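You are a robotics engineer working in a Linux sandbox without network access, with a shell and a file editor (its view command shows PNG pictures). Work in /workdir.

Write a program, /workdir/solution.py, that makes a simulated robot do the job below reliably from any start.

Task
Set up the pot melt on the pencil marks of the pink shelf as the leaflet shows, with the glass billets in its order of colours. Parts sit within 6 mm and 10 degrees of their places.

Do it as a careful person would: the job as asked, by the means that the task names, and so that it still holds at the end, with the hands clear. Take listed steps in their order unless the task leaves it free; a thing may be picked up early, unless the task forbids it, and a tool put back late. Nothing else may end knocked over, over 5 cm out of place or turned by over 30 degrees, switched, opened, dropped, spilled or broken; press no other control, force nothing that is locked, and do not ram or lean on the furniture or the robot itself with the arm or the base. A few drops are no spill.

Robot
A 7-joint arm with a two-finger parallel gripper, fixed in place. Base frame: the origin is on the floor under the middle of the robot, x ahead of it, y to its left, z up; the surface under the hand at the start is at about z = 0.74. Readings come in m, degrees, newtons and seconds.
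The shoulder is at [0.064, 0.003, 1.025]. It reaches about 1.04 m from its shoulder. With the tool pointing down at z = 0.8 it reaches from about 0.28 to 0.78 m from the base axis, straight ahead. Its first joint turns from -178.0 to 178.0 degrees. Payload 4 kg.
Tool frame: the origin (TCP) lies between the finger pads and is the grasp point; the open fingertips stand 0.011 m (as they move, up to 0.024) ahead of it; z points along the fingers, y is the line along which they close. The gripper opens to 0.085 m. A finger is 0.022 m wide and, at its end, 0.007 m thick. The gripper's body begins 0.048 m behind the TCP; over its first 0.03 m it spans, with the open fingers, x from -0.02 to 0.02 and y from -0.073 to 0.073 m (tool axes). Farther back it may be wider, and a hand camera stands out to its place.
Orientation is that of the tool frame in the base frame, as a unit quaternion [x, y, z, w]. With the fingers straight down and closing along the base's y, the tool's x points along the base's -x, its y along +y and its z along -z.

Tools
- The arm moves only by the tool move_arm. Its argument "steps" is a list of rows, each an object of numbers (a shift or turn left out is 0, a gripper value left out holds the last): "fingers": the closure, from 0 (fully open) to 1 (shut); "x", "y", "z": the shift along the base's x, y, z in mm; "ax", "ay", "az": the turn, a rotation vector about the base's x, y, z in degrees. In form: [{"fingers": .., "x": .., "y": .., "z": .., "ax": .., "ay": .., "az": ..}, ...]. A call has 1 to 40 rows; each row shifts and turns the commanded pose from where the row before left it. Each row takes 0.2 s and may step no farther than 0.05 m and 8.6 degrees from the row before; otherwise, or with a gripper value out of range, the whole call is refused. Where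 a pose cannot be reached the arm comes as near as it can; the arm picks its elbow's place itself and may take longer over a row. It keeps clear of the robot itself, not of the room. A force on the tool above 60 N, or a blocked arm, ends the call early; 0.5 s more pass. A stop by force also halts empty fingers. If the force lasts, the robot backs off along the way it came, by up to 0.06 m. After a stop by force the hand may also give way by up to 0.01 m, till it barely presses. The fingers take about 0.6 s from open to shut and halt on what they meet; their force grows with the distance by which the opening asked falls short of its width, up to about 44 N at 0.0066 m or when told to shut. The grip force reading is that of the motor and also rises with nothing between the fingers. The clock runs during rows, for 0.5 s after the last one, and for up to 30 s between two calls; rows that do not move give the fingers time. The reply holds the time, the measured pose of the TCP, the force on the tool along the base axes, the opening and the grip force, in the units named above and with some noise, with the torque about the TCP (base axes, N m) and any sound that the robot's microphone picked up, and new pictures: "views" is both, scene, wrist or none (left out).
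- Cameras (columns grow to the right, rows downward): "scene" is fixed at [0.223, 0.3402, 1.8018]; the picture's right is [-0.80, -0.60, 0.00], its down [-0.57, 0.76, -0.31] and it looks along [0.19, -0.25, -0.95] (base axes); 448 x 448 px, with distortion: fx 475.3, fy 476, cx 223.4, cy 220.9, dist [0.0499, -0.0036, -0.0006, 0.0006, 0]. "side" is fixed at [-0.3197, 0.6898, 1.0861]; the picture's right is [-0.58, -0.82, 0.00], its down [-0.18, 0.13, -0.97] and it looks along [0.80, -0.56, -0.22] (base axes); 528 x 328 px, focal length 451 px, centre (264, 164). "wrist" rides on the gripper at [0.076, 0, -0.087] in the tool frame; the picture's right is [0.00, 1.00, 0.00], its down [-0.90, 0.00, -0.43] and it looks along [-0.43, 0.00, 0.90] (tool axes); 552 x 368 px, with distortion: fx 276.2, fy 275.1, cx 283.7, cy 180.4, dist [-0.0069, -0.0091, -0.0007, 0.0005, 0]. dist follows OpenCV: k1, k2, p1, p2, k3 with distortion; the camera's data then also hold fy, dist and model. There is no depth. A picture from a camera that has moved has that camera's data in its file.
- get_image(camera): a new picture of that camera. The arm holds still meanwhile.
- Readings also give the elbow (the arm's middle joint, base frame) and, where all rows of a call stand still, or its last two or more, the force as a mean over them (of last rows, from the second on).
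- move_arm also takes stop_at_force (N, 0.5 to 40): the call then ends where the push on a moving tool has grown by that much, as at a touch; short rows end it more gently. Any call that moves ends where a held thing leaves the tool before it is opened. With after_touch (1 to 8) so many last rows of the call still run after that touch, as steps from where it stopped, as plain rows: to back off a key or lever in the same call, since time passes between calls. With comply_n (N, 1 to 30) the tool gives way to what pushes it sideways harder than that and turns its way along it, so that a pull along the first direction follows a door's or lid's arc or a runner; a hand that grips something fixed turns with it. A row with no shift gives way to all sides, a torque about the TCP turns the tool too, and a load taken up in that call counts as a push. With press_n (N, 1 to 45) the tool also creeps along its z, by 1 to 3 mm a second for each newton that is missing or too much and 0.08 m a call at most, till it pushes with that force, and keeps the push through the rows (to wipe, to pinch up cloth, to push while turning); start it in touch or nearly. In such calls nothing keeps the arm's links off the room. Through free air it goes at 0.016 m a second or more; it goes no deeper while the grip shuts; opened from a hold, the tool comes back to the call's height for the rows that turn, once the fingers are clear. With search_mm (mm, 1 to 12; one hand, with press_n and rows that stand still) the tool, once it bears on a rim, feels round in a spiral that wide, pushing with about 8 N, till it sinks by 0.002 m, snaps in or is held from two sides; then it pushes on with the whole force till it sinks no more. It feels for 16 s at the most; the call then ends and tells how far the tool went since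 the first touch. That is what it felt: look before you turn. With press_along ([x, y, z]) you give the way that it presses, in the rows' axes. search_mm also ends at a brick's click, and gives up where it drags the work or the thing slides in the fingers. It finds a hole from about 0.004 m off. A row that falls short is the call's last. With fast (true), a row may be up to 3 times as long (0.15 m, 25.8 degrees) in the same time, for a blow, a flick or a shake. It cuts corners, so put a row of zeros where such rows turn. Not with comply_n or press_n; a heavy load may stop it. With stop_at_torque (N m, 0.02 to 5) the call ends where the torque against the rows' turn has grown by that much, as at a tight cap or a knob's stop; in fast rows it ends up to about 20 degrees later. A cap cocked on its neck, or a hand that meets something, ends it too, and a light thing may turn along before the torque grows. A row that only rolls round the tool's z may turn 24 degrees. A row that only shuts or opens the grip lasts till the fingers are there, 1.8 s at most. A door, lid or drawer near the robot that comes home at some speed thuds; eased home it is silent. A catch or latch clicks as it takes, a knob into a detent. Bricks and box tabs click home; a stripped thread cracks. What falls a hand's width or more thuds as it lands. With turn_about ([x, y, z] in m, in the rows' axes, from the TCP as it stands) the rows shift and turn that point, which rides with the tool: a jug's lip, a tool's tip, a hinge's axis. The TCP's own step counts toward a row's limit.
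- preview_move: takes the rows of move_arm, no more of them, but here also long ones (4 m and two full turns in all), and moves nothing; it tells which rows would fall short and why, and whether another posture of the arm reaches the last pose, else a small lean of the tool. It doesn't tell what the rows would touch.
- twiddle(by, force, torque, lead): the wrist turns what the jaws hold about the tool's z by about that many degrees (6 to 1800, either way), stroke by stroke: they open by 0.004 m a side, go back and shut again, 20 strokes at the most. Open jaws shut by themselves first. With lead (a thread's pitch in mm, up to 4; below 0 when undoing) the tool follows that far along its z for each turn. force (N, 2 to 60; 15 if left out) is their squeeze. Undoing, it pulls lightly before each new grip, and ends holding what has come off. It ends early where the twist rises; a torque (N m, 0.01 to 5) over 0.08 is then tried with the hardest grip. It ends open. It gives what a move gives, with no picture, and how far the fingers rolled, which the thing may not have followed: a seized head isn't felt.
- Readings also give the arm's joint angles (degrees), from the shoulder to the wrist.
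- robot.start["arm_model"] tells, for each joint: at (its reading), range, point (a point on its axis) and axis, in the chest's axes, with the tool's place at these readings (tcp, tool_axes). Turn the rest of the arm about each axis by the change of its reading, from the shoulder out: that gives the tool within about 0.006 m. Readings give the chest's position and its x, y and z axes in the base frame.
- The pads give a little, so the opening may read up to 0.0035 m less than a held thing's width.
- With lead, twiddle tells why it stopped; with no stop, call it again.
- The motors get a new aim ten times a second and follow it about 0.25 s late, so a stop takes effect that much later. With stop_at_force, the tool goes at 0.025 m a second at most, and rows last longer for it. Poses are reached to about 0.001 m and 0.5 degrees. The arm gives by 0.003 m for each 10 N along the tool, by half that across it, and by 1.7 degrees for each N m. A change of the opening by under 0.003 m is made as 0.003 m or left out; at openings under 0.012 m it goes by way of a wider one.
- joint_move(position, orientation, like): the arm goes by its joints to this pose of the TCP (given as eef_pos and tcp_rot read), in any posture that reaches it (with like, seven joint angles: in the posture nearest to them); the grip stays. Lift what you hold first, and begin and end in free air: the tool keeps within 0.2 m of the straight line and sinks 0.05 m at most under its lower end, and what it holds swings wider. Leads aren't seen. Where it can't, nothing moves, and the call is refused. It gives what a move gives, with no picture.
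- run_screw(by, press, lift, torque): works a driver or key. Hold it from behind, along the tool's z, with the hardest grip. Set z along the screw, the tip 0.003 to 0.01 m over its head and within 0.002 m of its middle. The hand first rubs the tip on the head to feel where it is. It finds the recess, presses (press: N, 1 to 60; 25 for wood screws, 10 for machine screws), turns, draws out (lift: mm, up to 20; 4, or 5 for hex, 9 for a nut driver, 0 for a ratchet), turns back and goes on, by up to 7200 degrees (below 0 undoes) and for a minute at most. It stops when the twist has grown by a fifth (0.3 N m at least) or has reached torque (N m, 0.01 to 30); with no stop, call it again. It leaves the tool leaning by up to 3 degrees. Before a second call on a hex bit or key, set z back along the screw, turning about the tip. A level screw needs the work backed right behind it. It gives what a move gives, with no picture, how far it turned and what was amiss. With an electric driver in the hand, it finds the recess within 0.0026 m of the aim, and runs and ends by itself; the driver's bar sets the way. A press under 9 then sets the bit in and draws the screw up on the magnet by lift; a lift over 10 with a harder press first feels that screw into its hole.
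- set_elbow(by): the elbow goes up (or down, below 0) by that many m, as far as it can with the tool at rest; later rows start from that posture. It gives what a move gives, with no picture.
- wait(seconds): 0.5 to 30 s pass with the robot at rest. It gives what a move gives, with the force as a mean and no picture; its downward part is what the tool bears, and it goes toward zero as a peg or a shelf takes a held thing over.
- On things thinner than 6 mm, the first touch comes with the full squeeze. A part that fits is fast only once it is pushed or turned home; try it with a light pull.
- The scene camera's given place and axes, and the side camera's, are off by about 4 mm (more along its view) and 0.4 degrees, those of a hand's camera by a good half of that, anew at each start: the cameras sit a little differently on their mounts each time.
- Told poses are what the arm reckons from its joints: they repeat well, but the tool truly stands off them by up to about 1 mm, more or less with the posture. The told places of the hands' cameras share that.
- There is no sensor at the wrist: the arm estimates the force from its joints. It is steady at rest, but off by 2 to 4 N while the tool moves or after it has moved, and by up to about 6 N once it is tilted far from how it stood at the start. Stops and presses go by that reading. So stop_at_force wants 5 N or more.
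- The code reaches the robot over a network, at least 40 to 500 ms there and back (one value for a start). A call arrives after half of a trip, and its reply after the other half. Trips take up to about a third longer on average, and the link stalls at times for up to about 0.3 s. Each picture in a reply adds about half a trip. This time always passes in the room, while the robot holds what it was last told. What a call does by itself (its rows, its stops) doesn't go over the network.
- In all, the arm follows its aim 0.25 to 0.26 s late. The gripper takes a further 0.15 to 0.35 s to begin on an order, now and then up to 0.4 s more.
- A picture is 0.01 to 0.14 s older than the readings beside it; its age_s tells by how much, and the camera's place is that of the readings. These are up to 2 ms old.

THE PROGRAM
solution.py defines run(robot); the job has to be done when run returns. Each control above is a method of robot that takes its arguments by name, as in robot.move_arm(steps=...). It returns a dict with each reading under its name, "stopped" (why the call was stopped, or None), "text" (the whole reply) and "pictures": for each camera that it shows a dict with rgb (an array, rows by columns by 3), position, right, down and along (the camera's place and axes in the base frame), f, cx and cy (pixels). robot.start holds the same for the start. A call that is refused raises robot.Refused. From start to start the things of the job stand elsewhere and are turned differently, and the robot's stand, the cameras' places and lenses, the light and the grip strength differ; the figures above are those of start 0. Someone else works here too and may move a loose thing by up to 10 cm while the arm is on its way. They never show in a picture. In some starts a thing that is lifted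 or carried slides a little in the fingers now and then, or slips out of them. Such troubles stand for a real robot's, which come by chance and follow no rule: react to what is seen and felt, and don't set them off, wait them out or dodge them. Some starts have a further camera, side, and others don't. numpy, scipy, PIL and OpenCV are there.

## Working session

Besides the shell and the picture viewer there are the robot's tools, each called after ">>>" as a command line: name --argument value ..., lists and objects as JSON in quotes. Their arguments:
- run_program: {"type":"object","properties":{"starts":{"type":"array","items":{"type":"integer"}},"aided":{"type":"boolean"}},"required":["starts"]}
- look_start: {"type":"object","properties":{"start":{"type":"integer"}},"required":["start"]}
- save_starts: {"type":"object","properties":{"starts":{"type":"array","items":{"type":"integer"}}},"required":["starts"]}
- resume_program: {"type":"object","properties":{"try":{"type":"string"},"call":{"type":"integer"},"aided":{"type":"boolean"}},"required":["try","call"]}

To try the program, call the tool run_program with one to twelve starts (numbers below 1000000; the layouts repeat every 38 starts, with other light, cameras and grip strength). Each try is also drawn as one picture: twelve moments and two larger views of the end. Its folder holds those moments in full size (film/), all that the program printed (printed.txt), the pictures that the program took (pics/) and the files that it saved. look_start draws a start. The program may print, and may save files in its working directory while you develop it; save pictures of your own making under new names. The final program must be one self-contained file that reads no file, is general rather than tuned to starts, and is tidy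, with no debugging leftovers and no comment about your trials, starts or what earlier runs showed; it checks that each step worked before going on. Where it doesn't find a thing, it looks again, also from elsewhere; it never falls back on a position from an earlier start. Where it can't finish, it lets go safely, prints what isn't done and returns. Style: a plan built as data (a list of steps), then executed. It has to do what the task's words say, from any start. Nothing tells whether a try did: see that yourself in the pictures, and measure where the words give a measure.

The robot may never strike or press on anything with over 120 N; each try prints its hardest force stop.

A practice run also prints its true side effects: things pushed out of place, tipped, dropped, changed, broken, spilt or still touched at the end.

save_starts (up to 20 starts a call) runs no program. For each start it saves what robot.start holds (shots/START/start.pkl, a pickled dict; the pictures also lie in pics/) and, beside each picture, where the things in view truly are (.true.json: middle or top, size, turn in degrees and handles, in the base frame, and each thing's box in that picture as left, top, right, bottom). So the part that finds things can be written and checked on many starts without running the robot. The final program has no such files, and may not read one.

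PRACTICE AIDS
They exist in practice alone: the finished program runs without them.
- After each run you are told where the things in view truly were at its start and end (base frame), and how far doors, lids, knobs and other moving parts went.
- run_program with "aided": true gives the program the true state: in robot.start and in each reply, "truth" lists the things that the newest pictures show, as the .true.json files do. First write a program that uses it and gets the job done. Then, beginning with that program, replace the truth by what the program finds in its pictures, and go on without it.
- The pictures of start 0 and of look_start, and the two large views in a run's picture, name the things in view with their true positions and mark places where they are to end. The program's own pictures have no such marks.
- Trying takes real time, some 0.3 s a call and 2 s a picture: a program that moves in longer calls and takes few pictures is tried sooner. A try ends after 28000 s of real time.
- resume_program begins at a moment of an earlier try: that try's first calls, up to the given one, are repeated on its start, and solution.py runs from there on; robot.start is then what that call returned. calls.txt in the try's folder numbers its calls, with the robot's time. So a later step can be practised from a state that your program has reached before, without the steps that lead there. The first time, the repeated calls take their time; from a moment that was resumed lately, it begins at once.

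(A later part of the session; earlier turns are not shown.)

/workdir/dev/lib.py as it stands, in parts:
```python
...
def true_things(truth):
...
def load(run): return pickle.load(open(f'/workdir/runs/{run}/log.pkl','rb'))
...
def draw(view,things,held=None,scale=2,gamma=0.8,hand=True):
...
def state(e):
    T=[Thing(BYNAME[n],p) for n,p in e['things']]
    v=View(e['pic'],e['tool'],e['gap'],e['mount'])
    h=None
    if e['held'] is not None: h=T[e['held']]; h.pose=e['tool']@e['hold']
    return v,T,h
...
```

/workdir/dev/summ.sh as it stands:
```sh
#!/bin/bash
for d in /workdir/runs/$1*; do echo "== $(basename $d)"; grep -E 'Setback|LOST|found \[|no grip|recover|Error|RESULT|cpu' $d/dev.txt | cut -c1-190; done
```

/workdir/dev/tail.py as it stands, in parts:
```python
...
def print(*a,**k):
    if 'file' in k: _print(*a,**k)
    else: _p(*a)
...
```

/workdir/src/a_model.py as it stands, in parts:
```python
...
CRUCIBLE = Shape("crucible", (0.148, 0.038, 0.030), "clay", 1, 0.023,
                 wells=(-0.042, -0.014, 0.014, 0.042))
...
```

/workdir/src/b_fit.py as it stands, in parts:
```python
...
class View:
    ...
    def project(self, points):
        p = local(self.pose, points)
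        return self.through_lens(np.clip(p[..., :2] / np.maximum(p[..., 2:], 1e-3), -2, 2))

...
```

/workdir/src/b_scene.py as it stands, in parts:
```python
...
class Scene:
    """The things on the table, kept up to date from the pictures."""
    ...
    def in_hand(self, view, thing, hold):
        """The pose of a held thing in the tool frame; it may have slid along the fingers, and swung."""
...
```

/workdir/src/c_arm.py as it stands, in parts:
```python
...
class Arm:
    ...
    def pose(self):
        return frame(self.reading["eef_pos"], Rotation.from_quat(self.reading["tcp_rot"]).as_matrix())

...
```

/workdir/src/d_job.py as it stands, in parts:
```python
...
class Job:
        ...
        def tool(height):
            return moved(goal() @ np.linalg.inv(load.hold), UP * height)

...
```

>>> run_program --starts '[213,216,221,222,223,224,225,226,227,228]' --aided true

```text
start 213: the program ran to its end; ended at 619 s after 326 calls; force stops 0; side effects: none; picture: runs/031_start213/film.png
truly, at the start (base frame, m): marked melt shelf middle [0.443, -0.007, 0.747], turned -88.0 degrees; steel melt ring middle [0.483, 0.233, 0.752], turned -72.0 degrees; fibre liner middle [0.35, -0.217, 0.759], turned -89.0 degrees; square shelf prop middle [0.566, 0.383, 0.765], turned 87.0 degrees; square shelf prop middle [0.491, 0.375, 0.765], turned 120.0 degrees; square shelf prop middle [0.61, -0.275, 0.765], turned -118.0 degrees; square shelf prop middle [0.541, -0.239, 0.765], turned 103.0 degrees; bridge bar middle [0.635, -0.043, 0.746], turned -179.0 degrees; bridge bar middle [0.314, 0.241, 0.746], turned -13.0 degrees; four-well crucible middle [0.758, -0.304, 0.755], turned 57.0 degrees; teal glass billet middle [0.605,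 -0.198, 0.764], turned 87.0 degrees; white glass billet middle [0.484, -0.275, 0.764], turned -42.0 degrees; red glass billet middle [0.503, -0.353, 0.764], turned -22.0 degrees; yellow glass billet middle [0.402, -0.313, 0.764], turned -29.0 degrees
truly, at the end (base frame, m): marked melt shelf middle [0.443, -0.007, 0.747], turned -88.0 degrees; steel melt ring middle [0.443, -0.008, 0.766], turned -160.0 degrees; fibre liner middle [0.444, -0.007, 0.773], turned -137.0 degrees; square shelf prop middle [0.524, -0.064, 0.779], turned 2.0 degrees; square shelf prop middle [0.519, 0.057, 0.779], turned 3.0 degrees; square shelf prop middle [0.367, -0.071, 0.779], turned -178.0 degrees; square shelf prop middle [0.364, 0.05, 0.779], turned -178.0 degrees; bridge bar middle [0.441, 0.053, 0.81], turned 92.0 degrees; bridge bar middle [0.445, -0.067, 0.81], turned -88.0 degrees; four-well crucible middle [0.443, -0.008, 0.831], turned 92.0 degrees; teal glass billet middle [0.44, 0.033, 0.847], turned 2.0 degrees; white glass billet middle [0.441, 0.005, 0.847], turned -87.0 degrees; red glass billet middle [0.443, -0.023, 0.847], turned -88.0 degrees; yellow glass billet middle [0.444, -0.05, 0.847], turned 2.0 degrees; pot melt leaflet middle [0.796, 0.01, 0.873], turned -95.0 degrees
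RESULT undone []

start 216: the program ran to its end; ended at 539 s after 321 calls; force stops 0; side effects: none; picture: runs/031_start216/film.png
truly, at the start (base frame, m): marked melt shelf middle [0.476, 0.004, 0.747], turned -87.0 degrees; steel melt ring middle [0.352, 0.226, 0.752], turned -5.0 degrees; fibre liner middle [0.408, -0.42, 0.759], turned -174.0 degrees; square shelf prop middle [0.294, 0.016, 0.765], turned 112.0 degrees; square shelf prop middle [0.463, 0.216, 0.765], turned 64.0 degrees; square shelf prop middle [0.451, -0.191, 0.765], turned 50.0 degrees; square shelf prop middle [0.668, -0.378, 0.765], turned -116.0 degrees; bridge bar middle [0.43, 0.442, 0.746], turned -52.0 degrees; bridge bar middle [0.561, 0.262, 0.746], turned 15.0 degrees; four-well crucible middle [0.629, -0.217, 0.755], turned -84.0 degrees; teal glass billet middle [0.311, -0.119, 0.764], turned 33.0 degrees; white glass billet middle [0.267, -0.075, 0.764], turned 31.0 degrees; red glass billet middle [0.555, -0.347, 0.764], turned -12.0 degrees; yellow glass billet middle [0.504, -0.363, 0.764], turned -78.0 degrees
truly, at the end (base frame, m): marked melt shelf middle [0.477, 0.004, 0.747], turned -87.0 degrees; steel melt ring middle [0.476, 0.003, 0.766], turned 68.0 degrees; fibre liner middle [0.476, 0.004, 0.773], turned -130.0 degrees; square shelf prop middle [0.395, 0.06, 0.779], turned -176.0 degrees; square shelf prop middle [0.553, 0.068, 0.779], turned 93.0 degrees; square shelf prop middle [0.404, -0.06, 0.779], turned 93.0 degrees; square shelf prop middle [0.559, -0.051, 0.779], turned -87.0 degrees; bridge bar middle [0.479, -0.056, 0.81], turned -87.0 degrees; bridge bar middle [0.473, 0.064, 0.81], turned -87.0 degrees; four-well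 crucible middle [0.478, 0.004, 0.831], turned -87.0 degrees; teal glass billet middle [0.476, 0.045, 0.847], turned 3.0 degrees; white glass billet middle [0.477, 0.019, 0.847], turned 3.0 degrees; red glass billet middle [0.479, -0.011, 0.847], turned 3.0 degrees; yellow glass billet middle [0.481, -0.037, 0.847], turned 3.0 degrees; pot melt leaflet middle [0.757, 0.088, 0.873], turned -89.0 degrees
RESULT undone []

start 221: the program ran to its end; ended at 448 s after 288 calls; force stops 0; side effects: none; picture: runs/031_start221/film.png
truly, at the start (base frame, m): marked melt shelf middle [0.43, 0.282, 0.747], turned -49.0 degrees; steel melt ring middle [0.235, 0.423, 0.752], turned 48.0 degrees; fibre liner middle [0.591, 0.155, 0.759], turned 46.0 degrees; square shelf prop middle [0.116, 0.473, 0.765], turned 132.0 degrees; square shelf prop middle [0.096, 0.381, 0.765], turned -36.0 degrees; square shelf prop middle [0.409, 0.075, 0.765], turned -41.0 degrees; square shelf prop middle [0.612, 0.025, 0.765], turned -113.0 degrees; bridge bar middle [0.284, 0.537, 0.746], turned 48.0 degrees; bridge bar middle [0.361, 0.603, 0.746], turned -128.0 degrees; four-well crucible middle [0.75, 0.183, 0.755], turned 146.0 degrees; teal glass billet middle [0.506, 0.016, 0.764], turned 141.0 degrees; white glass billet middle [0.618, -0.056, 0.764], turned 25.0 degrees; red glass billet middle [0.681, 0.073, 0.764], turned 25.0 degrees; yellow glass billet middle [0.548, 0.43, 0.764], turned -56.0 degrees; pot melt leaflet middle [0.624, 0.558, 0.873], turned -48.0 degrees
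truly, at the end (base frame, m): marked melt shelf middle [0.43, 0.282, 0.747], turned -49.0 degrees; steel melt ring middle [0.432, 0.282, 0.766], turned 0.0 degrees; fibre liner middle [0.431, 0.282, 0.773], turned 16.0 degrees; square shelf prop middle [0.45, 0.378, 0.779], turned 41.0 degrees; square shelf prop middle [0.529, 0.288, 0.779], turned -139.0 degrees; square shelf prop middle [0.333, 0.278, 0.779], turned 41.0 degrees; square shelf prop middle [0.411, 0.186, 0.779], turned -49.0 degrees; bridge bar middle [0.391, 0.327, 0.81], turned -49.0 degrees; bridge bar middle [0.47, 0.236, 0.81], turned 131.0 degrees; four-well crucible middle [0.43, 0.282, 0.831], turned 131.0 degrees; teal glass billet middle [0.403, 0.313, 0.847], turned 131.0 degrees; white glass billet middle [0.422, 0.292, 0.847], turned 41.0 degrees; red glass billet middle [0.439, 0.272, 0.847], turned 41.0 degrees; yellow glass billet middle [0.457, 0.25, 0.847], turned -140.0 degrees; pot melt leaflet middle [0.624, 0.558, 0.873], turned -48.0 degrees
RESULT undone []

start 222: the program ran to its end; ended at 595 s after 358 calls; force stops 0; side effects: none; picture: runs/031_start222/film.png
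truly, at the start (base frame, m): marked melt shelf middle [0.364, 0.435, 0.747], turned -45.0 degrees; steel melt ring middle [0.174, 0.55, 0.752], turned -54.0 degrees; fibre liner middle [0.442, 0.191, 0.759], turned 148.0 degrees; square shelf prop middle [0.032, 0.618, 0.765], turned 83.0 degrees; square shelf prop middle [0.067, 0.494, 0.765], turned -154.0 degrees; square shelf prop middle [0.481, 0.313, 0.765], turned -104.0 degrees; square shelf prop middle [0.598, 0.206, 0.765], turned 79.0 degrees; bridge bar middle [0.215, 0.662, 0.746], turned 44.0 degrees; bridge bar middle [0.312, 0.782, 0.746], turned -53.0 degrees; four-well crucible middle [0.54, 0.025, 0.755], turned 152.0 degrees; teal glass billet middle [0.689, 0.306, 0.764], turned 12.0 degrees; white glass billet middle [0.335, 0.617, 0.764], turned 161.0 degrees; red glass billet middle [0.34, 0.256, 0.764], turned 123.0 degrees; yellow glass billet middle [0.449, 0.565, 0.764], turned 55.0 degrees
truly, at the end (base frame, m): marked melt shelf middle [0.364, 0.435, 0.747], turned -45.0 degrees; steel melt ring middle [0.365, 0.436, 0.766], turned -97.0 degrees; fibre liner middle [0.365, 0.435, 0.773], turned 173.0 degrees; square shelf prop middle [0.376, 0.533, 0.779], turned -45.0 degrees; square shelf prop middle [0.268, 0.423, 0.779], turned 135.0 degrees; square shelf prop middle [0.352, 0.338, 0.779], turned -135.0 degrees; square shelf prop middle [0.463, 0.448, 0.779], turned 135.0 degrees; bridge bar middle [0.323, 0.478, 0.81], turned -45.0 degrees; bridge bar middle [0.405, 0.392, 0.81], turned 135.0 degrees; four-well crucible middle [0.364, 0.435, 0.831], turned -45.0 degrees; teal glass billet middle [0.335, 0.465, 0.847], turned 45.0 degrees; white glass billet middle [0.355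, 0.444, 0.847], turned 135.0 degrees; red glass billet middle [0.373, 0.426, 0.847], turned 135.0 degrees; yellow glass billet middle [0.393, 0.405, 0.847], turned -45.0 degrees; pot melt leaflet middle [0.585, 0.635, 0.873], turned -43.0 degrees
RESULT undone []

start 223: the program ran to its end; ended at 1024 s after 655 calls; force stops 0; side effects: none; picture: runs/031_start223/film.png
truly, at the start (base frame, m): marked melt shelf middle [0.445, 0.089, 0.747], turned 6.0 degrees; steel melt ring middle [0.427, 0.345, 0.752], turned -149.0 degrees; fibre liner middle [0.388, -0.129, 0.759], turned -87.0 degrees; square shelf prop middle [0.306, 0.497, 0.765], turned 90.0 degrees; square shelf prop middle [0.288, 0.31, 0.765], turned 160.0 degrees; square shelf prop middle [0.416, -0.228, 0.765], turned -170.0 degrees; square shelf prop middle [0.511, -0.125, 0.765], turned 44.0 degrees; bridge bar middle [0.417, 0.556, 0.746], turned -81.0 degrees; bridge bar middle [0.61, 0.351, 0.746], turned -13.0 degrees; four-well crucible middle [0.571, -0.144, 0.755], turned -89.0 degrees; teal glass billet middle [0.65, -0.132, 0.764], turned 42.0 degrees; white glass billet middle [0.397, -0.274, 0.764], turned 156.0 degrees; red glass billet middle [0.482, -0.076, 0.764], turned -6.0 degrees; yellow glass billet middle [0.611, 0.166, 0.764], turned 176.0 degrees; pot melt leaflet middle [0.788, 0.171, 0.873], turned -81.0 degrees
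truly, at the end (base frame, m): marked melt shelf middle [0.445, 0.09, 0.747], turned 6.0 degrees; steel melt ring middle [0.444, 0.089, 0.766], turned -178.0 degrees; fibre liner middle [0.445, 0.089, 0.773], turned 19.0 degrees; square shelf prop middle [0.497, 0.174, 0.779], turned 96.0 degrees; square shelf prop middle [0.378, 0.16, 0.779], turned -84.0 degrees; square shelf prop middle [0.513, 0.019, 0.779], turned 6.0 degrees; square shelf prop middle [0.394, 0.006, 0.779], turned -174.0 degrees; bridge bar middle [0.506, 0.096, 0.81], turned 7.0 degrees; bridge bar middle [0.387, 0.083, 0.81], turned 6.0 degrees; four-well crucible middle [0.447, 0.089, 0.831], turned 6.0 degrees; teal glass billet middle [0.406, 0.085, 0.847], turned 96.0 degrees; white glass billet middle [0.433, 0.088, 0.847], turned -174.0 degrees; red glass billet middle [0.461, 0.091, 0.847], turned -85.0 degrees; yellow glass billet middle [0.488, 0.093, 0.847], turned 6.0 degrees; pot melt leaflet middle [0.788, 0.171, 0.873], turned -81.0 degrees
RESULT undone []

start 224: the program ran to its end; ended at 549 s after 302 calls; force stops 0; side effects: none; picture: runs/031_start224/film.png
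truly, at the start (base frame, m): marked melt shelf middle [0.494, -0.103, 0.747], turned -87.0 degrees; steel melt ring middle [0.32, 0.134, 0.752], turned -96.0 degrees; fibre liner middle [0.33, -0.343, 0.759], turned 77.0 degrees; square shelf prop middle [0.493, 0.351, 0.765], turned -38.0 degrees; square shelf prop middle [0.606, 0.154, 0.765], turned -84.0 degrees; square shelf prop middle [0.28, -0.074, 0.765], turned -36.0 degrees; square shelf prop middle [0.411, -0.572, 0.765], turned 14.0 degrees; bridge bar middle [0.473, 0.157, 0.746], turned -18.0 degrees; bridge bar middle [0.561, 0.176, 0.746], turned -3.0 degrees; four-well crucible middle [0.717, -0.413, 0.755], turned -28.0 degrees; teal glass billet middle [0.52, -0.295, 0.764], turned -96.0 degrees; white glass billet middle [0.449, -0.418, 0.764], turned -97.0 degrees; red glass billet middle [0.477, -0.516, 0.764], turned 82.0 degrees; yellow glass billet middle [0.348, -0.501, 0.764], turned 56.0 degrees
truly, at the end (base frame, m): marked melt shelf middle [0.495, -0.103, 0.747], turned -87.0 degrees; steel melt ring middle [0.493, -0.103, 0.766], turned 176.0 degrees; fibre liner middle [0.494, -0.103, 0.773], turned -70.0 degrees; square shelf prop middle [0.57, -0.039, 0.779], turned 3.0 degrees; square shelf prop middle [0.421, -0.167, 0.779], turned -177.0 degrees; square shelf prop middle [0.415, -0.047, 0.779], turned 4.0 degrees; square shelf prop middle [0.575, -0.159, 0.779], turned 3.0 degrees; bridge bar middle [0.491, -0.043, 0.81], turned -87.0 degrees; bridge bar middle [0.496, -0.163, 0.81], turned -87.0 degrees; four-well crucible middle [0.494, -0.104, 0.831], turned -87.0 degrees; teal glass billet middle [0.492, -0.062, 0.847], turned -87.0 degrees; white glass billet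 middle [0.493, -0.091, 0.847], turned -177.0 degrees; red glass billet middle [0.496, -0.119, 0.847], turned 93.0 degrees; yellow glass billet middle [0.496, -0.145, 0.847], turned 94.0 degrees; pot melt leaflet middle [0.758, -0.095, 0.873], turned -85.0 degrees
RESULT undone []

start 225: the program ran to its end; ended at 578 s after 333 calls; force stops 0; side effects: none; picture: runs/031_start225/film.png
truly, at the start (base frame, m): marked melt shelf middle [0.351, 0.415, 0.747], turned -48.0 degrees; steel melt ring middle [0.095, 0.54, 0.752], turned 125.0 degrees; fibre liner middle [0.671, 0.047, 0.759], turned 136.0 degrees; square shelf prop middle [0.062, 0.721, 0.765], turned 175.0 degrees; square shelf prop middle [0.357, 0.658, 0.765], turned -107.0 degrees; square shelf prop middle [0.672, 0.372, 0.765], turned -120.0 degrees; square shelf prop middle [0.761, 0.245, 0.765], turned 26.0 degrees; bridge bar middle [0.191, 0.619, 0.746], turned 43.0 degrees; bridge bar middle [0.251, 0.81, 0.746], turned -37.0 degrees; four-well crucible middle [0.621, 0.309, 0.755], turned 128.0 degrees; teal glass billet middle [0.558, 0.175, 0.764], turned 66.0 degrees; white glass billet middle [0.581, 0.442, 0.764], turned 145.0 degrees; red glass billet middle [0.603, 0.218, 0.764], turned 16.0 degrees; yellow glass billet middle [0.481, 0.511, 0.764], turned -14.0 degrees
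truly, at the end (base frame, m): marked melt shelf middle [0.351, 0.415, 0.747], turned -48.0 degrees; steel melt ring middle [0.35, 0.414, 0.766], turned -122.0 degrees; fibre liner middle [0.35, 0.415, 0.773], turned 58.0 degrees; square shelf prop middle [0.368, 0.513, 0.779], turned -138.0 degrees; square shelf prop middle [0.252, 0.407, 0.779], turned -49.0 degrees; square shelf prop middle [0.331, 0.319, 0.779], turned -49.0 degrees; square shelf prop middle [0.448, 0.422, 0.779], turned 132.0 degrees; bridge bar middle [0.311, 0.46, 0.81], turned -48.0 degrees; bridge bar middle [0.39, 0.369, 0.81], turned 132.0 degrees; four-well crucible middle [0.35, 0.415, 0.831], turned -48.0 degrees; teal glass billet middle [0.322, 0.448, 0.847], turned 132.0 degrees; white glass billet middle [0.342, 0.425, 0.847], turned -48.0 degrees; red glass billet middle [0.359, 0.404, 0.847], turned 41.0 degrees; yellow glass billet middle [0.378, 0.383, 0.847], turned 41.0 degrees; pot melt leaflet middle [0.587, 0.646, 0.873], turned -47.0 degrees
RESULT undone []

start 226: the program ran to its end; ended at 567 s after 299 calls; force stops 0; side effects: none; picture: runs/031_start226/film.png
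truly, at the start (base frame, m): marked melt shelf middle [0.413, 0.431, 0.747], turned -42.0 degrees; steel melt ring middle [0.189, 0.496, 0.752], turned 134.0 degrees; fibre liner middle [0.489, 0.18, 0.759], turned -35.0 degrees; square shelf prop middle [0.182, 0.751, 0.765], turned -153.0 degrees; square shelf prop middle [0.115, 0.639, 0.765], turned -125.0 degrees; square shelf prop middle [0.749, 0.108, 0.765], turned 47.0 degrees; square shelf prop middle [0.721, 0.223, 0.765], turned -34.0 degrees; bridge bar middle [0.245, 0.636, 0.746], turned 30.0 degrees; bridge bar middle [0.334, 0.688, 0.746], turned 69.0 degrees; four-well crucible middle [0.602, 0.262, 0.755], turned 143.0 degrees; teal glass billet middle [0.697, 0.083, 0.764], turned 73.0 degrees; white glass billet middle [0.638, 0.111, 0.764], turned 148.0 degrees; red glass billet middle [0.615, 0.402, 0.764], turned -40.0 degrees; yellow glass billet middle [0.507, 0.557, 0.764], turned -52.0 degrees
truly, at the end (base frame, m): marked melt shelf middle [0.413, 0.431, 0.747], turned -42.0 degrees; steel melt ring middle [0.411, 0.432, 0.766], turned 113.0 degrees; fibre liner middle [0.413, 0.431, 0.773], turned -36.0 degrees; square shelf prop middle [0.42, 0.53, 0.779], turned 138.0 degrees; square shelf prop middle [0.317, 0.414, 0.779], turned 138.0 degrees; square shelf prop middle [0.511, 0.45, 0.779], turned 138.0 degrees; square shelf prop middle [0.406, 0.335, 0.779], turned 49.0 degrees; bridge bar middle [0.368, 0.471, 0.81], turned -42.0 degrees; bridge bar middle [0.458, 0.391, 0.81], turned -42.0 degrees; four-well crucible middle [0.413, 0.432, 0.831], turned 138.0 degrees; teal glass billet middle [0.382, 0.459, 0.847], turned 48.0 degrees; white glass billet middle [0.403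, 0.442, 0.847], turned 138.0 degrees; red glass billet middle [0.423, 0.423, 0.847], turned -42.0 degrees; yellow glass billet middle [0.444, 0.404, 0.847], turned 48.0 degrees; pot melt leaflet middle [0.579, 0.672, 0.873], turned -45.0 degrees
RESULT undone []

start 227: the program ran to its end; ended at 645 s after 330 calls; force stops 0; side effects: none; picture: runs/031_start227/film.png
truly, at the start (base frame, m): marked melt shelf middle [0.465, 0.0, 0.747], turned -90.0 degrees; steel melt ring middle [0.428, 0.225, 0.752], turned 81.0 degrees; fibre liner middle [0.418, -0.353, 0.759], turned 107.0 degrees; square shelf prop middle [0.535, 0.27, 0.765], turned 130.0 degrees; square shelf prop middle [0.384, 0.341, 0.765], turned 159.0 degrees; square shelf prop middle [0.6, -0.213, 0.765], turned 24.0 degrees; square shelf prop middle [0.301, -0.395, 0.765], turned 121.0 degrees; bridge bar middle [0.596, 0.437, 0.746], turned -112.0 degrees; bridge bar middle [0.691, 0.297, 0.746], turned -70.0 degrees; four-well crucible middle [0.688, -0.344, 0.755], turned -164.0 degrees; teal glass billet middle [0.543, -0.307, 0.764], turned -67.0 degrees; white glass billet middle [0.428, -0.151, 0.764], turned 102.0 degrees; red glass billet middle [0.61, -0.116, 0.764], turned 161.0 degrees; yellow glass billet middle [0.473, -0.177, 0.764], turned 150.0 degrees; pot melt leaflet middle [0.761, 0.021, 0.873], turned -91.0 degrees
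truly, at the end (base frame, m): marked melt shelf middle [0.465, 0.0, 0.747], turned -90.0 degrees; steel melt ring middle [0.466, 0.0, 0.766], turned -9.0 degrees; fibre liner middle [0.466, 0.0, 0.773], turned -73.0 degrees; square shelf prop middle [0.387, 0.061, 0.779], turned -90.0 degrees; square shelf prop middle [0.545, 0.06, 0.779], turned 180.0 degrees; square shelf prop middle [0.387, -0.061, 0.779], turned 0.0 degrees; square shelf prop middle [0.544, -0.06, 0.779], turned 180.0 degrees; bridge bar middle [0.465, -0.06, 0.81], turned -90.0 degrees; bridge bar middle [0.467, 0.06, 0.81], turned 90.0 degrees; four-well crucible middle [0.465, 0.0, 0.831], turned -90.0 degrees; teal glass billet middle [0.464, 0.041, 0.847], turned -90.0 degrees; white glass billet middle [0.465, 0.013, 0.847], turned 90.0 degrees; red glass billet middle [0.465, -0.014, 0.847], turned 90.0 degrees; yellow glass billet middle [0.465, -0.041, 0.847], turned -180.0 degrees; pot melt leaflet middle [0.761, 0.021, 0.873], turned -91.0 degrees
RESULT undone []

start 228: the program ran to its end; ended at 502 s after 304 calls; force stops 0; side effects: none; picture: runs/031_start228/film.png
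truly, at the start (base frame, m): marked melt shelf middle [0.465, 0.1, 0.747], turned -90.0 degrees; steel melt ring middle [0.387, 0.371, 0.752], turned -89.0 degrees; fibre liner middle [0.349, -0.159, 0.759], turned -24.0 degrees; square shelf prop middle [0.266, 0.209, 0.765], turned -136.0 degrees; square shelf prop middle [0.372, 0.274, 0.765], turned -2.0 degrees; square shelf prop middle [0.293, 0.048, 0.765], turned -175.0 degrees; square shelf prop middle [0.619, -0.101, 0.765], turned -108.0 degrees; bridge bar middle [0.633, 0.295, 0.746], turned -66.0 degrees; bridge bar middle [0.472, 0.485, 0.746], turned -93.0 degrees; four-well crucible middle [0.524, -0.108, 0.755], turned -93.0 degrees; teal glass billet middle [0.631, 0.079, 0.764], turned -19.0 degrees; white glass billet middle [0.313, -0.016, 0.764], turned 132.0 degrees; red glass billet middle [0.569, -0.303, 0.764], turned 98.0 degrees; yellow glass billet middle [0.617, 0.155, 0.764], turned -174.0 degrees; pot melt leaflet middle [0.774, 0.014, 0.873], turned -87.0 degrees
truly, at the end (base frame, m): marked melt shelf middle [0.465, 0.1, 0.747], turned -90.0 degrees; steel melt ring middle [0.465, 0.099, 0.766], turned -175.0 degrees; fibre liner middle [0.465, 0.099, 0.773], turned 16.0 degrees; square shelf prop middle [0.544, 0.039, 0.779], turned -90.0 degrees; square shelf prop middle [0.388, 0.16, 0.779], turned -90.0 degrees; square shelf prop middle [0.387, 0.04, 0.779], turned -90.0 degrees; square shelf prop middle [0.544, 0.16, 0.779], turned -89.0 degrees; bridge bar middle [0.465, 0.16, 0.81], turned -90.0 degrees; bridge bar middle [0.465, 0.04, 0.81], turned -90.0 degrees; four-well crucible middle [0.465, 0.1, 0.831], turned 90.0 degrees; teal glass billet middle [0.464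, 0.141, 0.847], turned 0.0 degrees; white glass billet middle [0.465, 0.114, 0.847], turned 0.0 degrees; red glass billet middle [0.465, 0.086, 0.847], turned -89.0 degrees; yellow glass billet middle [0.465, 0.058, 0.847], turned -90.0 degrees; pot melt leaflet middle [0.774, 0.014, 0.873], turned -87.0 degrees
RESULT undone []
```

```bash
cd /workdir; dev/summ.sh 031; cd dev; python judge.py 031
```

```text
== 031_start213
[316] Setback: the move was stopped: stopped in row 5: the held thing left the tool; the commanded pose is now the measured one
[316]    recover: gap 0.0 tool [635.1, -42.7, 831.1] origin [635.5, -43.3, 746.0]
[316]   LOST bridge bar [635.1, -43.0, 811.1] pic 36 recover err [0.1, -0.0, 65.1] tilt 0
[344]   found [('bridge bar', 'err [0.9, -0.1, 0.0] tilt 0')] missing [] pic 40
[618] RESULT undone []
[618] cpu 53 pics 73
== 031_start216
[280]   LOST bridge bar [561.5, 262.1, 746.0] pic 36 track err [41.5, -30.9, 0.0] tilt 0
[280] Setback: the bridge bar or a thing next to it is not where it was
[303]   found [('bridge bar', 'err [0.5, -0.5, 0.0] tilt 0')] missing [] pic 40
[463]   LOST teal billet [311.5, -118.6, 764.0] pic 62 track err [0.5, 0.4, 0.0] tilt 0
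[494]   found [('teal billet', 'err [0.8, 1.2, 0.0] tilt 0')] missing [] pic 66
[538] RESULT undone []
[538] cpu 54 pics 75
== 031_start221
[448] RESULT undone []
[448] cpu 51 pics 66
== 031_start222
[214] Setback: the move was stopped: stopped in row 5: the held thing left the tool; the commanded pose is now the measured one
[214]    recover: gap 0.0 tool [30.6, 618.0, 850.7] origin [30.6, 618.3, 765.0]
[214]   LOST prop [30.9, 618.1, 830.6] pic 27 recover err [-1.1, 0.1, 65.6] tilt 0
[249]   found [('prop', 'err [-1.4, 0.1, 0.5] tilt 90')] missing [] pic 33
[294] Setback: the move was stopped: stopped in row 5: the held thing left the tool; the commanded pose is now the measured one
[294]    recover: gap 0.0 tool [377.6, 533.5, 865.1] origin [376.6, 532.9, 779.0]
[294]   LOST prop [377.4, 533.3, 844.5] pic 39 recover err [0.4, 1.3, 65.5] tilt 180
[315]   found [('prop', 'err [-0.8, 0.7, 0.0] tilt 180')] missing [] pic 43
[594] RESULT undone []
[594] cpu 49 pics 84
== 031_start223
[603] Setback: the teal billet would not go into its place
[603]    recover: gap 0.018 tool [384.7, 85.5, 911.2] origin [649.2, -130.4, 764.0]
[619]   LOST teal billet [649.3, -130.6, 759.6] pic 72 recover err [-1.7, 2.4, -43.4] tilt 1
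[641]   found [('teal billet', 'err [-0.1, 1.0, 0.0] tilt 0')] missing [] pic 76
[747]   LOST crucible [445.6, 89.0, 831.0] pic 92 track err [-20.4, -3.0, 0.0] tilt 0
[747] Setback: the crucible did not stay where it was set down
[1023] RESULT undone []
[1023] cpu 92 pics 140
== 031_start224
[548] RESULT undone []
[548] cpu 49 pics 67
== 031_start225
[170] Setback: the move was stopped: stopped in row 1: the held thing left the tool; the commanded pose is now the measured one
[170]    recover: gap 0.0 tool [357.4, 656.4, 851.6] origin [357.1, 656.8, 765.0]
[170]   LOST prop [357.8, 657.4, 829.9] pic 20 recover err [0.8, -0.6, 64.9] tilt 0
[192]   found [('prop', 'err [-1.0, -1.1, 0.5] tilt 90')] missing [] pic 24
[578] RESULT undone []
[578] cpu 44 pics 73
== 031_start226
[567] RESULT undone []
[567] cpu 47 pics 66
== 031_start227
[309]   LOST bridge bar [691.7, 296.1, 746.0] pic 35 track err [-52.3, 3.1, 0.0] tilt 0
[309] Setback: the bridge bar or a thing next to it is not where it was
[344]   found [('bridge bar', 'err [0.4, -0.5, 0.0] tilt 0')] missing [] pic 41
[350] Setback: there is no clear way for the hand
[644] RESULT undone []
[644] cpu 50 pics 79
== 031_start228
[502] RESULT undone []
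[502] cpu 57 pics 66
art213 n=15 worst 2.5 mm (teal glass billet) 1 deg (white glass billet)
art216 n=15 worst 2.0 mm (yellow glass billet) 1 deg (square shelf prop)
art221 n=15 worst 2.3 mm (square shelf prop) 1 deg (yellow glass billet)
art222 n=15 worst 1.7 mm (square shelf prop) 0 deg (yellow glass billet)
art223 n=15 worst 2.8 mm (teal glass billet) 1 deg (red glass billet)
art224 n=15 worst 2.4 mm (white glass billet) 1 deg (yellow glass billet)
art225 n=15 worst 2.3 mm (square shelf prop) 1 deg (yellow glass billet)
art226 n=15 worst 2.3 mm (steel melt ring) 1 deg (square shelf prop)
art227 n=15 worst 2.0 mm (square shelf prop) 0 deg (yellow glass billet)
art228 n=15 worst 1.4 mm (square shelf prop) 1 deg (square shelf prop)
```

```bash
cd /workdir && cut -c1-170 runs/031_start223/dev.txt | sed -n '/pick crucible/,$p' | head -120; cut -c1-170 runs/031_start227/dev.txt | sed -n '/LOST/,+12p' | head -30
```

```text
[330] pick crucible cost 0.4 gap 0.056 lean [-1.0, 5.0, -73.0] pic 42
[346]    gripped 0.0381 err [0.3, 0.8, 0.0] tilt 0
[349]    inhand [-0.0, 0.2, 0.7] [-0.2, -0.3, -0.1] err [-0.2, -0.2, -0.7] tilt 0 pic 44
[360]    down [0.3, -0.2, -0.7] [-0.8, 0.6, -1.7] stop
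[363]    result [0.7, -0.0, 0.0] 0.5 err [0.2, 0.5, 0.0] tilt 0
[363] pick yellow billet cost 0.0 gap 0.036 lean [0.0, 0.0, 71.0] pic 46
[376]    gripped 0.018 err [-0.0, 1.2, 0.0] tilt 0
[382]    inhand [0.1, -0.1, 0.9] [0.2, -0.0, -0.0] err [-0.2, -1.3, -1.3] tilt 0 pic 48
[391]    down [-0.8, 0.3, -0.7] [-0.4, 0.1, 1.8] stop
[394]    result [-1.0, 1.4, 0.0] 2.2 err [-0.4, 0.2, -0.2] tilt 0
[394] pick red billet cost 0.0 gap 0.036 lean [0.0, 0.0, 90.0] pic 50
[410]    gripped 0.018 err [0.6, 1.6, 0.0] tilt 0
[415]    inhand [0.0, -0.2, 0.7] [0.4, 0.1, -0.0] err [1.3, 0.9, -1.2] tilt 1 pic 52
[424]    down [0.0, 0.7, -0.5] [0.4, -0.6, 1.6] stop
[427]    result [-1.5, 0.6, 0.0] 1.7 err [-0.3, 0.7, -0.1] tilt 0
[427] pick white billet cost 0.0 gap 0.036 lean [0.0, 0.0, 14.0] pic 54
[438]    gripped 0.018 err [0.4, 0.6, 0.0] tilt 0
[441]    inhand [0.1, 0.0, 0.8] [-0.1, -0.1, 0.0] err [-0.3, 0.0, -1.3] tilt 0 pic 56
[454]    down [-0.2, -0.1, -1.0] [-1.4, 0.1, 0.8] stop
[456]    result [-0.1, -0.3, 0.0] 0.9 err [0.2, -0.0, 0.1] tilt 0
[456] pick teal billet cost 0.0 gap 0.036 lean [0.0, 0.0, -29.0] pic 58
[469]    gripped 0.018 err [-0.8, 1.6, 0.0] tilt 0
[473]    inhand [-0.2, 0.1, 3.8] [-0.2, -0.3, 0.0] err [-2.2, -0.4, -3.9] tilt 0 pic 60
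[481]    inhand [-0.0, 0.1, 0.2] [-0.1, -0.0, 0.0] err [-2.1, -0.2, -3.9] tilt 0 pic 61
[493]    inhand [0.1, -0.0, 0.4] [0.1, 0.0, -0.0] err [-2.1, 0.3, -4.4] tilt 0 pic 62
[503]    inhand [0.2, -0.0, -0.4] [-0.0, 0.5, -0.0] err [-1.9, -0.2, -4.4] tilt 1 pic 63
[514]    inhand [-0.0, 0.1, 0.1] [0.0, -0.0, 0.0] err [-1.5, 0.3, -4.5] tilt 1 pic 64
[525]    inhand [-0.2, -0.0, 0.1] [-0.0, -0.3, -0.0] err [-1.9, -0.6, -4.3] tilt 1 pic 65
[536]    inhand [-0.1, -0.2, 0.1] [0.2, -0.2, -0.0] err [-2.7, 0.1, -4.6] tilt 0 pic 66
[547]    inhand [-0.2, 0.1, -0.3] [-0.2, -0.2, 0.0] err [-1.8, -0.1, -4.4] tilt 0 pic 67
[559]    inhand [-0.1, 0.1, 0.6] [-0.2, -0.3, 0.0] err [-2.3, -0.8, -4.7] tilt 0 pic 68
[570]    inhand [-0.1, -0.3, 0.1] [0.4, -0.1, -0.1] err [-2.3, -0.3, -5.0] tilt 1 pic 69
[580]    inhand [0.0, 0.2, 0.2] [-0.3, -0.0, -0.0] err [-2.3, -0.5, -5.5] tilt 0 pic 70
[591]    inhand [-0.2, -0.1, -0.4] [0.1, -0.3, -0.0] err [-2.6, 0.1, -4.9] tilt 1 pic 71
[603] Setback: the teal billet would not go into its place
[603]    recover: gap 0.018 tool [384.7, 85.5, 911.2] origin [649.2, -130.4, 764.0]
[608]    inhand [-0.3, -0.2, -0.1] [0.3, -0.5, -0.0] err [-2.0, 2.3, -4.7] tilt 1 pic 72
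[619]    down [0.0, -0.1, -4.4] [-1.4, 0.7, 1.5] stop
[619]   LOST teal billet [649.3, -130.6, 759.6] pic 72 recover err [-1.7, 2.4, -43.4] tilt 1
[627] inspect pic 73
[641]   found [('teal billet', 'err [-0.1, 1.0, 0.0] tilt 0')] missing [] pic 76
[641] pick yellow billet cost 0.0 gap 0.036 lean [0.0, 0.0, -4.0] pic 77
[657]    gripped 0.018 err [-0.1, 0.5, -0.2] tilt 0
[659]    inhand [-0.3, -0.1, -0.3] [0.1, -0.7, -0.0] err [-0.4, 0.4, -0.1] tilt 0 pic 79
[667]    down [0.7, -0.1, 0.3] [-0.5, -1.1, 1.6] stop
[670]    result [1.7, -0.2, 0.0] 2.7 err [0.1, 0.1, 0.0] tilt 0
[670] pick red billet cost 0.0 gap 0.036 lean [-0.0, -0.0, -8.0] pic 81
[682]    gripped 0.018 err [0.1, 0.1, -0.1] tilt 0
[685]    inhand [-0.0, -0.0, 0.8] [-0.0, -0.2, 0.0] err [0.4, 1.0, -0.8] tilt 0 pic 83
[694]    down [0.1, -0.5, -0.8] [-0.4, 0.3, 1.6] stop
[696]    result [0.3, -0.3, 0.0] 0.4 err [-0.2, 0.7, 0.0] tilt 0
[696] pick white billet cost 0.0 gap 0.036 lean [0.0, 0.0, -6.0] pic 85
[709]    gripped 0.018 err [-0.7, 0.1, 0.1] tilt 0
[712]    inhand [0.1, 0.0, 1.1] [-0.0, -0.1, 0.0] err [-0.0, 0.5, -1.1] tilt 0 pic 87
[720]    down [0.2, 0.0, -1.0] [-3.0, 0.9, 1.4] stop
[723]    result [0.1, 0.2, 0.0] 1.0 err [0.2, 0.1, 0.0] tilt 0
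[723] pick crucible cost 0.0 gap 0.056 lean [-0.0, -0.0, -7.0] pic 89
[736]    gripped 0.0381 err [-20.6, -2.5, 0.1] tilt 0
[737]    inhand [-0.4, 0.2, 0.3] [0.2, -0.4, 0.4] err [-20.2, -2.0, -0.1] tilt 0 pic 91
[744]    down [0.1, -0.5, 0.7] [-0.6, 0.6, -1.3] stop
[747]   LOST crucible [445.6, 89.0, 831.0] pic 92 track err [-20.4, -3.0, 0.0] tilt 0
[747] Setback: the crucible did not stay where it was set down
[752] inspect pic 93
[851] pick crucible cost 0.0 gap 0.056 lean [0.0, 0.0, -6.0] pic 116
[876]    gripped 0.0381 err [0.0, -0.2, -0.8] tilt 0
[877]    inhand [-0.1, 0.1, 0.2] [-0.0, 0.2, -0.2] err [-0.1, -0.1, -1.4] tilt 0 pic 118
[882]    down [0.5, -0.4, -1.1] [-0.7, -0.5, -1.4] stop
[885]    result [0.6, -0.3, 0.0] 0.7 err [-0.9, 0.3, 0.0] tilt 0
[885] pick yellow billet cost 0.0 gap 0.036 lean [0.0, 0.0, -88.0] pic 120
[901]    gripped 0.018 err [-0.5, -0.8, 0.0] tilt 0
[903]    inhand [-0.2, -0.0, -0.1] [0.0, -0.5, 0.0] err [-0.9, -0.3, -0.2] tilt 1 pic 122
[916]    down [-0.3, -0.4, 0.3] [-1.8, 0.0, 2.8] stop
[918]    result [-0.4, -0.7, 0.0] 0.4 err [-0.7, -0.2, -0.1] tilt 0
[918] pick red billet cost 0.0 gap 0.036 lean [-0.0, 0.0, 73.0] pic 124
[931]    gripped 0.018 err [0.0, 0.6, 0.0] tilt 0
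[935]    inhand [-0.3, 0.0, 0.0] [-0.0, -0.6, 0.0] err [-0.3, 0.2, -0.7] tilt 1 pic 126
[948]    down [0.4, 0.7, -0.1] [-1.7, 0.4, 2.1] stop
[951]    result [0.8, 1.0, 0.0] 2.2 err [0.0, 0.7, -0.0] tilt 0
[951] pick white billet cost 0.0 gap 0.036 lean [0.0, 0.0, -33.0] pic 128
[960]    gripped 0.018 err [0.0, 0.3, 0.0] tilt 0
[963]    inhand [0.1, 0.3, 1.7] [-0.6, -0.4, 0.1] err [-0.1, -0.0, -2.2] tilt 1 pic 130
[976]    down [0.1, 0.1, -2.0] [-2.4, 0.7, 1.5] stop
[979]    result [0.8, 1.0, 0.0] 0.4 err [0.7, 1.1, 0.0] tilt 0
[979] pick teal billet cost 0.0 gap 0.036 lean [0.0, 0.0, -45.0] pic 132
[991]    gripped 0.018 err [-0.2, 1.0, 0.0] tilt 0
[995]    inhand [-0.3, -0.1, 3.2] [0.1, -0.4, 0.0] err [-1.7, -0.2, -3.4] tilt 1 pic 134
[1007]    down [-0.0, -0.2, -3.8] [-0.8, 0.4, 1.2] stop
[1010]    result [2.4, 0.6, 0.0] 1.5 err [1.0, 1.0, 0.1] tilt 0
[1010] inspect pic 136
[1023] RESULT undone []
[1023] cpu 92 pics 140
[309]   LOST bridge bar [691.7, 296.1, 746.0] pic 35 track err [-52.3, 3.1, 0.0] tilt 0
[309] Setback: the bridge bar or a thing next to it is not where it was
[316] inspect pic 36
[344]   found [('bridge bar', 'err [0.4, -0.5, 0.0] tilt 0')] missing [] pic 41
[344] pick bridge bar cost 7.6 gap 0.038 lean [15.0, -6.0, -2.0] pic 42
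[350] Setback: there is no clear way for the hand
[357] inspect pic 43
[373] pick bridge bar cost 10.9 gap 0.032 lean [24.0, -11.0, 178.0] pic 47
[390]    gripped 0.0205 err [1.0, 0.1, 0.0] tilt 0
[399]    inhand [0.9, 1.3, 3.4] [-0.9, 1.3, -0.2] err [-2.5, 0.2, -0.2] tilt 8 pic 49
[410]    down [-0.2, 0.1, -0.9] [1.3, 0.4, -0.9] stop
[414]    result [2.2, 0.1, 0.0] 0.5 err [0.3, -0.3, -0.0] tilt 0
[414] pick bridge bar cost 0.0 gap 0.038 lean [0.0, 0.0, -62.0] pic 51
```

```bash
cd /workdir/dev && cat > s1.py <<'E'
from lib import *
L=load('031_start223'); ims=[]
for i in (59,60,61,134):
    e=L[i]; v,T,h=state(e)
    tr=[t for t in true_things(e['truth']) if t.shape.name=='teal billet'][0]
    est=[t for t in T if t.shape is tr.shape][0]
    if h is not None:
        sc=Scene(); sc.things=T; sc.table=e['table']
        hold=sc.in_hand(v,h,e['hold']); print(i,(hold-e['hold'])[:3,3]*1000, (np.linalg.inv(v.tool)@tr.pose)[:3,3]*1000, hold[:3,3]*1000); h.pose=v.tool@hold
    c=v.project(tr.pose[:3,3][None])[0].astype(int)
    for X in (est,tr):
        im=draw(v,[X],X if h is not None else None,scale=4,gamma=0.6,hand=False)
        x0=max(c[0]-55,0);y0=min(max(c[1]-55,0),368-110); ims.append(im[y0*4:(y0+110)*4,x0*4:(x0+110)*4])
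cv2.imwrite('../v/a.png',np.vstack([np.hstack(ims[0::2]),np.hstack(ims[1::2])]))
E
python s1.py
```

```text
60 [-0.15  0.1   3.79] [ 1.78 -0.12 29.4 ] [-0.4   0.1  33.29]
61 [-0.03  0.1   0.19] [ 1.64  0.23 29.6 ] [-0.44  0.2  33.49]
134 [-0.29 -0.07  3.23] [ 1.48 -0.09 28.5 ] [-0.23 -0.07 31.93]
```

View /workdir/v/a.png

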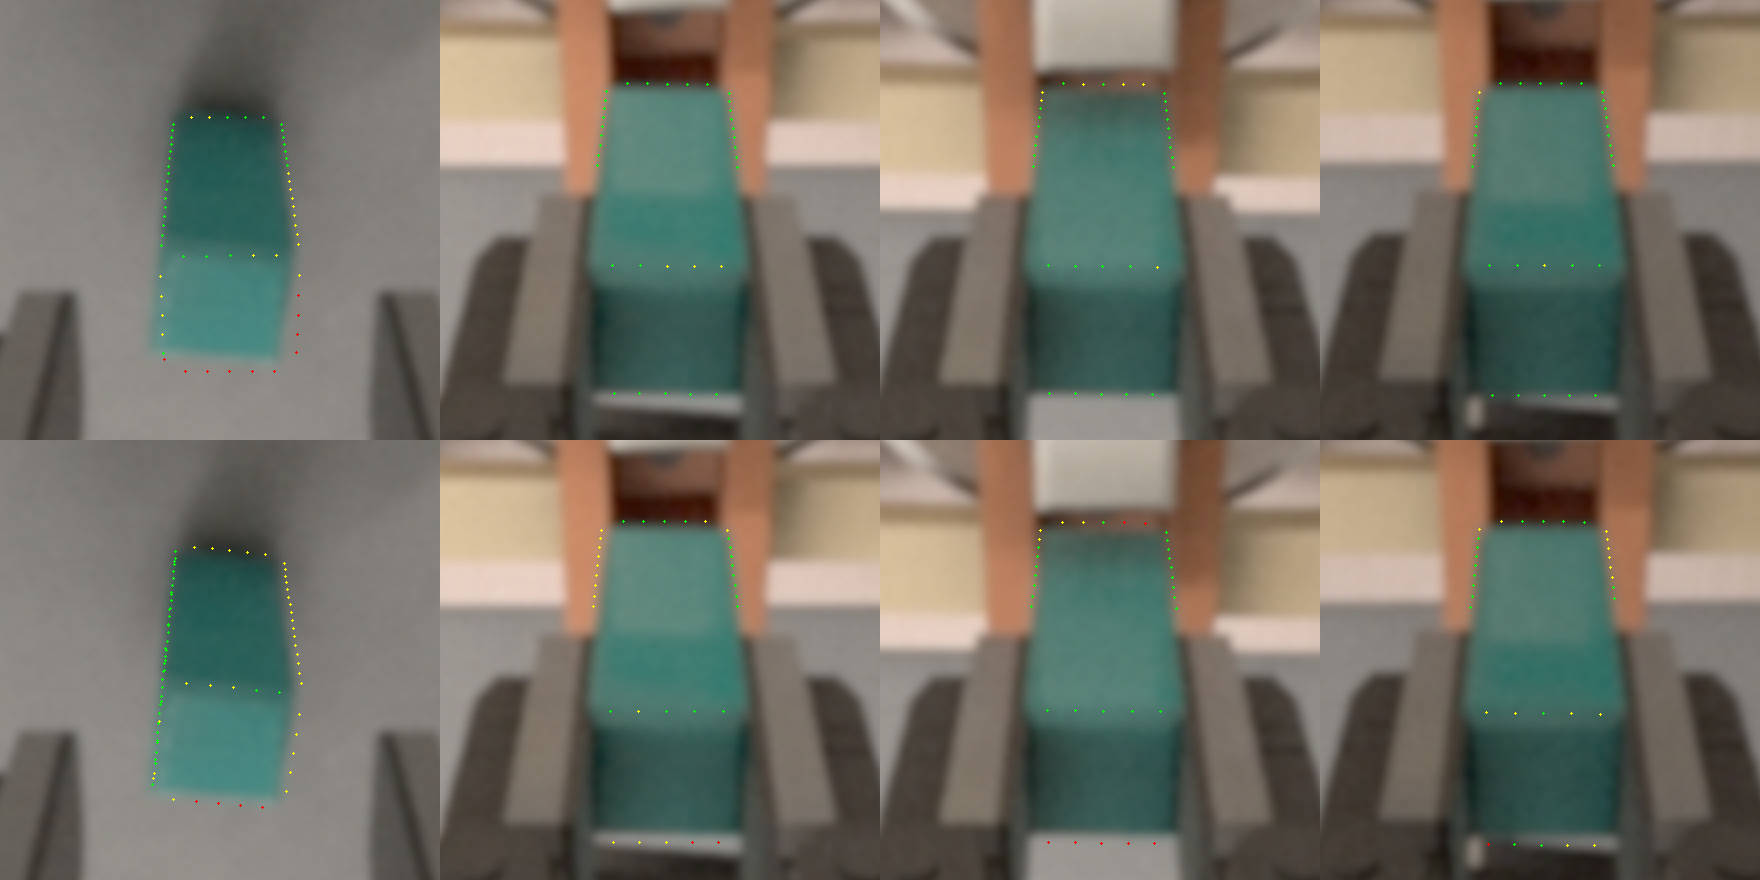

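```bash
cd /workdir/dev && cat > s2.py <<'E'
from lib import *
L=load('031_start223'); ims=[]
for i in range(56,78):
    e=L[i]; v,T,h=state(e); TR=true_things(e['truth'])
    tr=[t for t in TR if t.shape is CRUCIBLE]; est=[t for t in T if t.shape is CRUCIBLE]
    b=[t for t in TR if t.shape.name=='teal billet']
    print(i,round(e['t']),'tool',e['tool'][:3,3]*1000,'cru true',tr and tr[0].pose[:3,3]*1000,'est',est and est[0].pose[:3,3]*1000,'teal',b and b[0].pose[:3,3]*1000)
    if i in (60,61,62,63,66,69):
        im=draw(v,T,h,scale=3,gamma=0.7,hand=False); ims.append(im[20*3:290*3,190*3:380*3])
cv2.imwrite('../v/a.png',np.vstack([np.hstack(ims[:3]),np.hstack(ims[3:])]))
E
python s2.py; grep -n . ../runs/031_start223/calls.txt | awk -F'[ ]' '{print}' | sed -n 255,300p | cut -c1-200
```

```text
56 441 tool [432.9  89.  933.7] cru true [446.  90. 831.] est [446.19  89.68 831.  ] teal [ 650. -132.  764.]
57 456 tool [432.8  88.3 976.5] cru true [446.  90. 831.] est [446.13  89.63 831.  ] teal [ 650. -132.  764.]
58 459 tool [ 652.9 -133.1  911.9] cru true [446.  90. 831.] est [446.13  89.63 831.  ] teal [ 650. -132.  764.]
59 461 tool [ 649.  -131.3  820.1] cru true [446.  90. 831.] est [446.13  89.63 831.  ] teal [ 650. -132.  764.]
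60 473 tool [405.3  85.7 934.4] cru true [446.  90. 831.] est [446.13  89.63 831.  ] teal [407.  86. 905.]
61 481 tool [405.3  84.8 911.6] cru true [446.  90. 831.] est [446.57  89.66 831.  ] teal [407.  85. 882.]
62 493 tool [411.2  85.3 911.5] cru true [446.  90. 831.] est [452.34  90.02 830.98] teal [413.  85. 882.]
63 503 tool [406.5  85.6 911.1] cru true [446.  90. 831.] est [446.53  89.53 831.  ] teal [408.  86. 882.]
64 514 tool [411.2  87.2 911.1] cru true [447.  90. 831.] est [451.85  90.23 830.98] teal [412.  87. 882.]
65 525 tool [397.   85.4 911.3] cru true [447.  90. 831.] est [439.38  89.   831.02] teal [398.  86. 882.]
66 536 tool [388.   83.  911.2] cru true [447.  90. 831.] est [429.88  87.87 831.07] teal [390.  83. 882.]
67 547 tool [386.   81.9 911.1] cru true [447.  90. 831.] est [426.48  87.61 831.1 ] teal [387.  82. 882.]
68 559 tool [382.4  83.3 911.4] cru true [447.  90. 831.] est [426.19  87.54 831.1 ] teal [384.  84. 882.]
69 570 tool [385.4  80.2 911.2] cru true [447.  90. 831.] est [426.95  87.47 831.1 ] teal [387.  81. 882.]
70 580 tool [387.3  81.5 910.9] cru true [447.  90. 831.] est [426.79  87.78 831.1 ] teal [389.  82. 882.]
71 591 tool [387.4  85.  911.1] cru true [447.  90. 831.] est [426.87  87.76 831.1 ] teal [389.  85. 882.]
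72 608 tool [ 649.1 -131.4  832.2] cru true [447.  90. 831.] est [426.71  87.72 831.1 ] teal [ 651. -133.  803.]
73 631 tool [445.3  89.5 979.2] cru true [447.  90. 831.] est [426.71  87.72 831.1 ] teal [ 651. -133.  764.]
74 635 tool [445.1  88.9 980.7] cru true [447.  90. 831.] est [426.71  87.72 831.1 ] teal [ 651. -133.  764.]
75 638 tool [445.4  90.6 979.3] cru true [447.  90. 831.] est [426.71  87.72 831.1 ] teal [ 651. -133.  764.]
76 641 tool [445.2  89.  980.7] cru true [447.  90. 831.] est [426.71  87.72 831.1 ] teal [ 651. -133.  764.]
77 647 tool [486.   95.3 995.7] cru true [447.  90. 831.] est [426.71  87.72 831.1 ] teal [ 651. -133.  764.]
255:255 436.3 s move_arm
256:256 437.9 s move_arm
257:257 440.9 s move_arm
258:258 441.0 s get_image
259:259 442.5 s move_arm
260:260 443.5 s move_arm
261:261 444.5 s move_arm
262:262 446.3 s move_arm
263:263 447.3 s move_arm
264:264 448.3 s move_arm
265:265 449.3 s move_arm
266:266 453.5 s move_arm
267:267 454.7 s move_arm
268:268 456.3 s move_arm
269:269 456.4 s get_image
270:270 459.3 s move_arm
271:271 459.4 s get_image
272:272 461.1 s move_arm
273:273 461.2 s get_image
274:274 462.3 s move_arm
275:275 463.3 s move_arm
276:276 464.3 s move_arm
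277:277 466.1 s move_arm
278:278 467.5 s move_arm
279:279 469.1 s move_arm
280:280 472.9 s move_arm
281:281 473.0 s get_image
282:282 474.6 s move_arm
283:283 476.2 s move_arm
284:284 478.4 s move_arm
285:285 479.7 s move_arm
286:286 481.3 s move_arm
287:287 481.4 s get_image
288:288 482.9 s move_arm
289:289 483.9 s move_arm
290:290 484.8 s move_arm
291:291 485.8 s move_arm
292:292 486.8 s move_arm
293:293 487.8 s move_arm
294:294 490.0 s move_arm
295:295 491.3 s move_arm
296:296 492.9 s move_arm
297:297 492.9 s get_image
298:298 494.5 s move_arm
299:299 495.5 s move_arm
300:300 496.5 s move_arm
```

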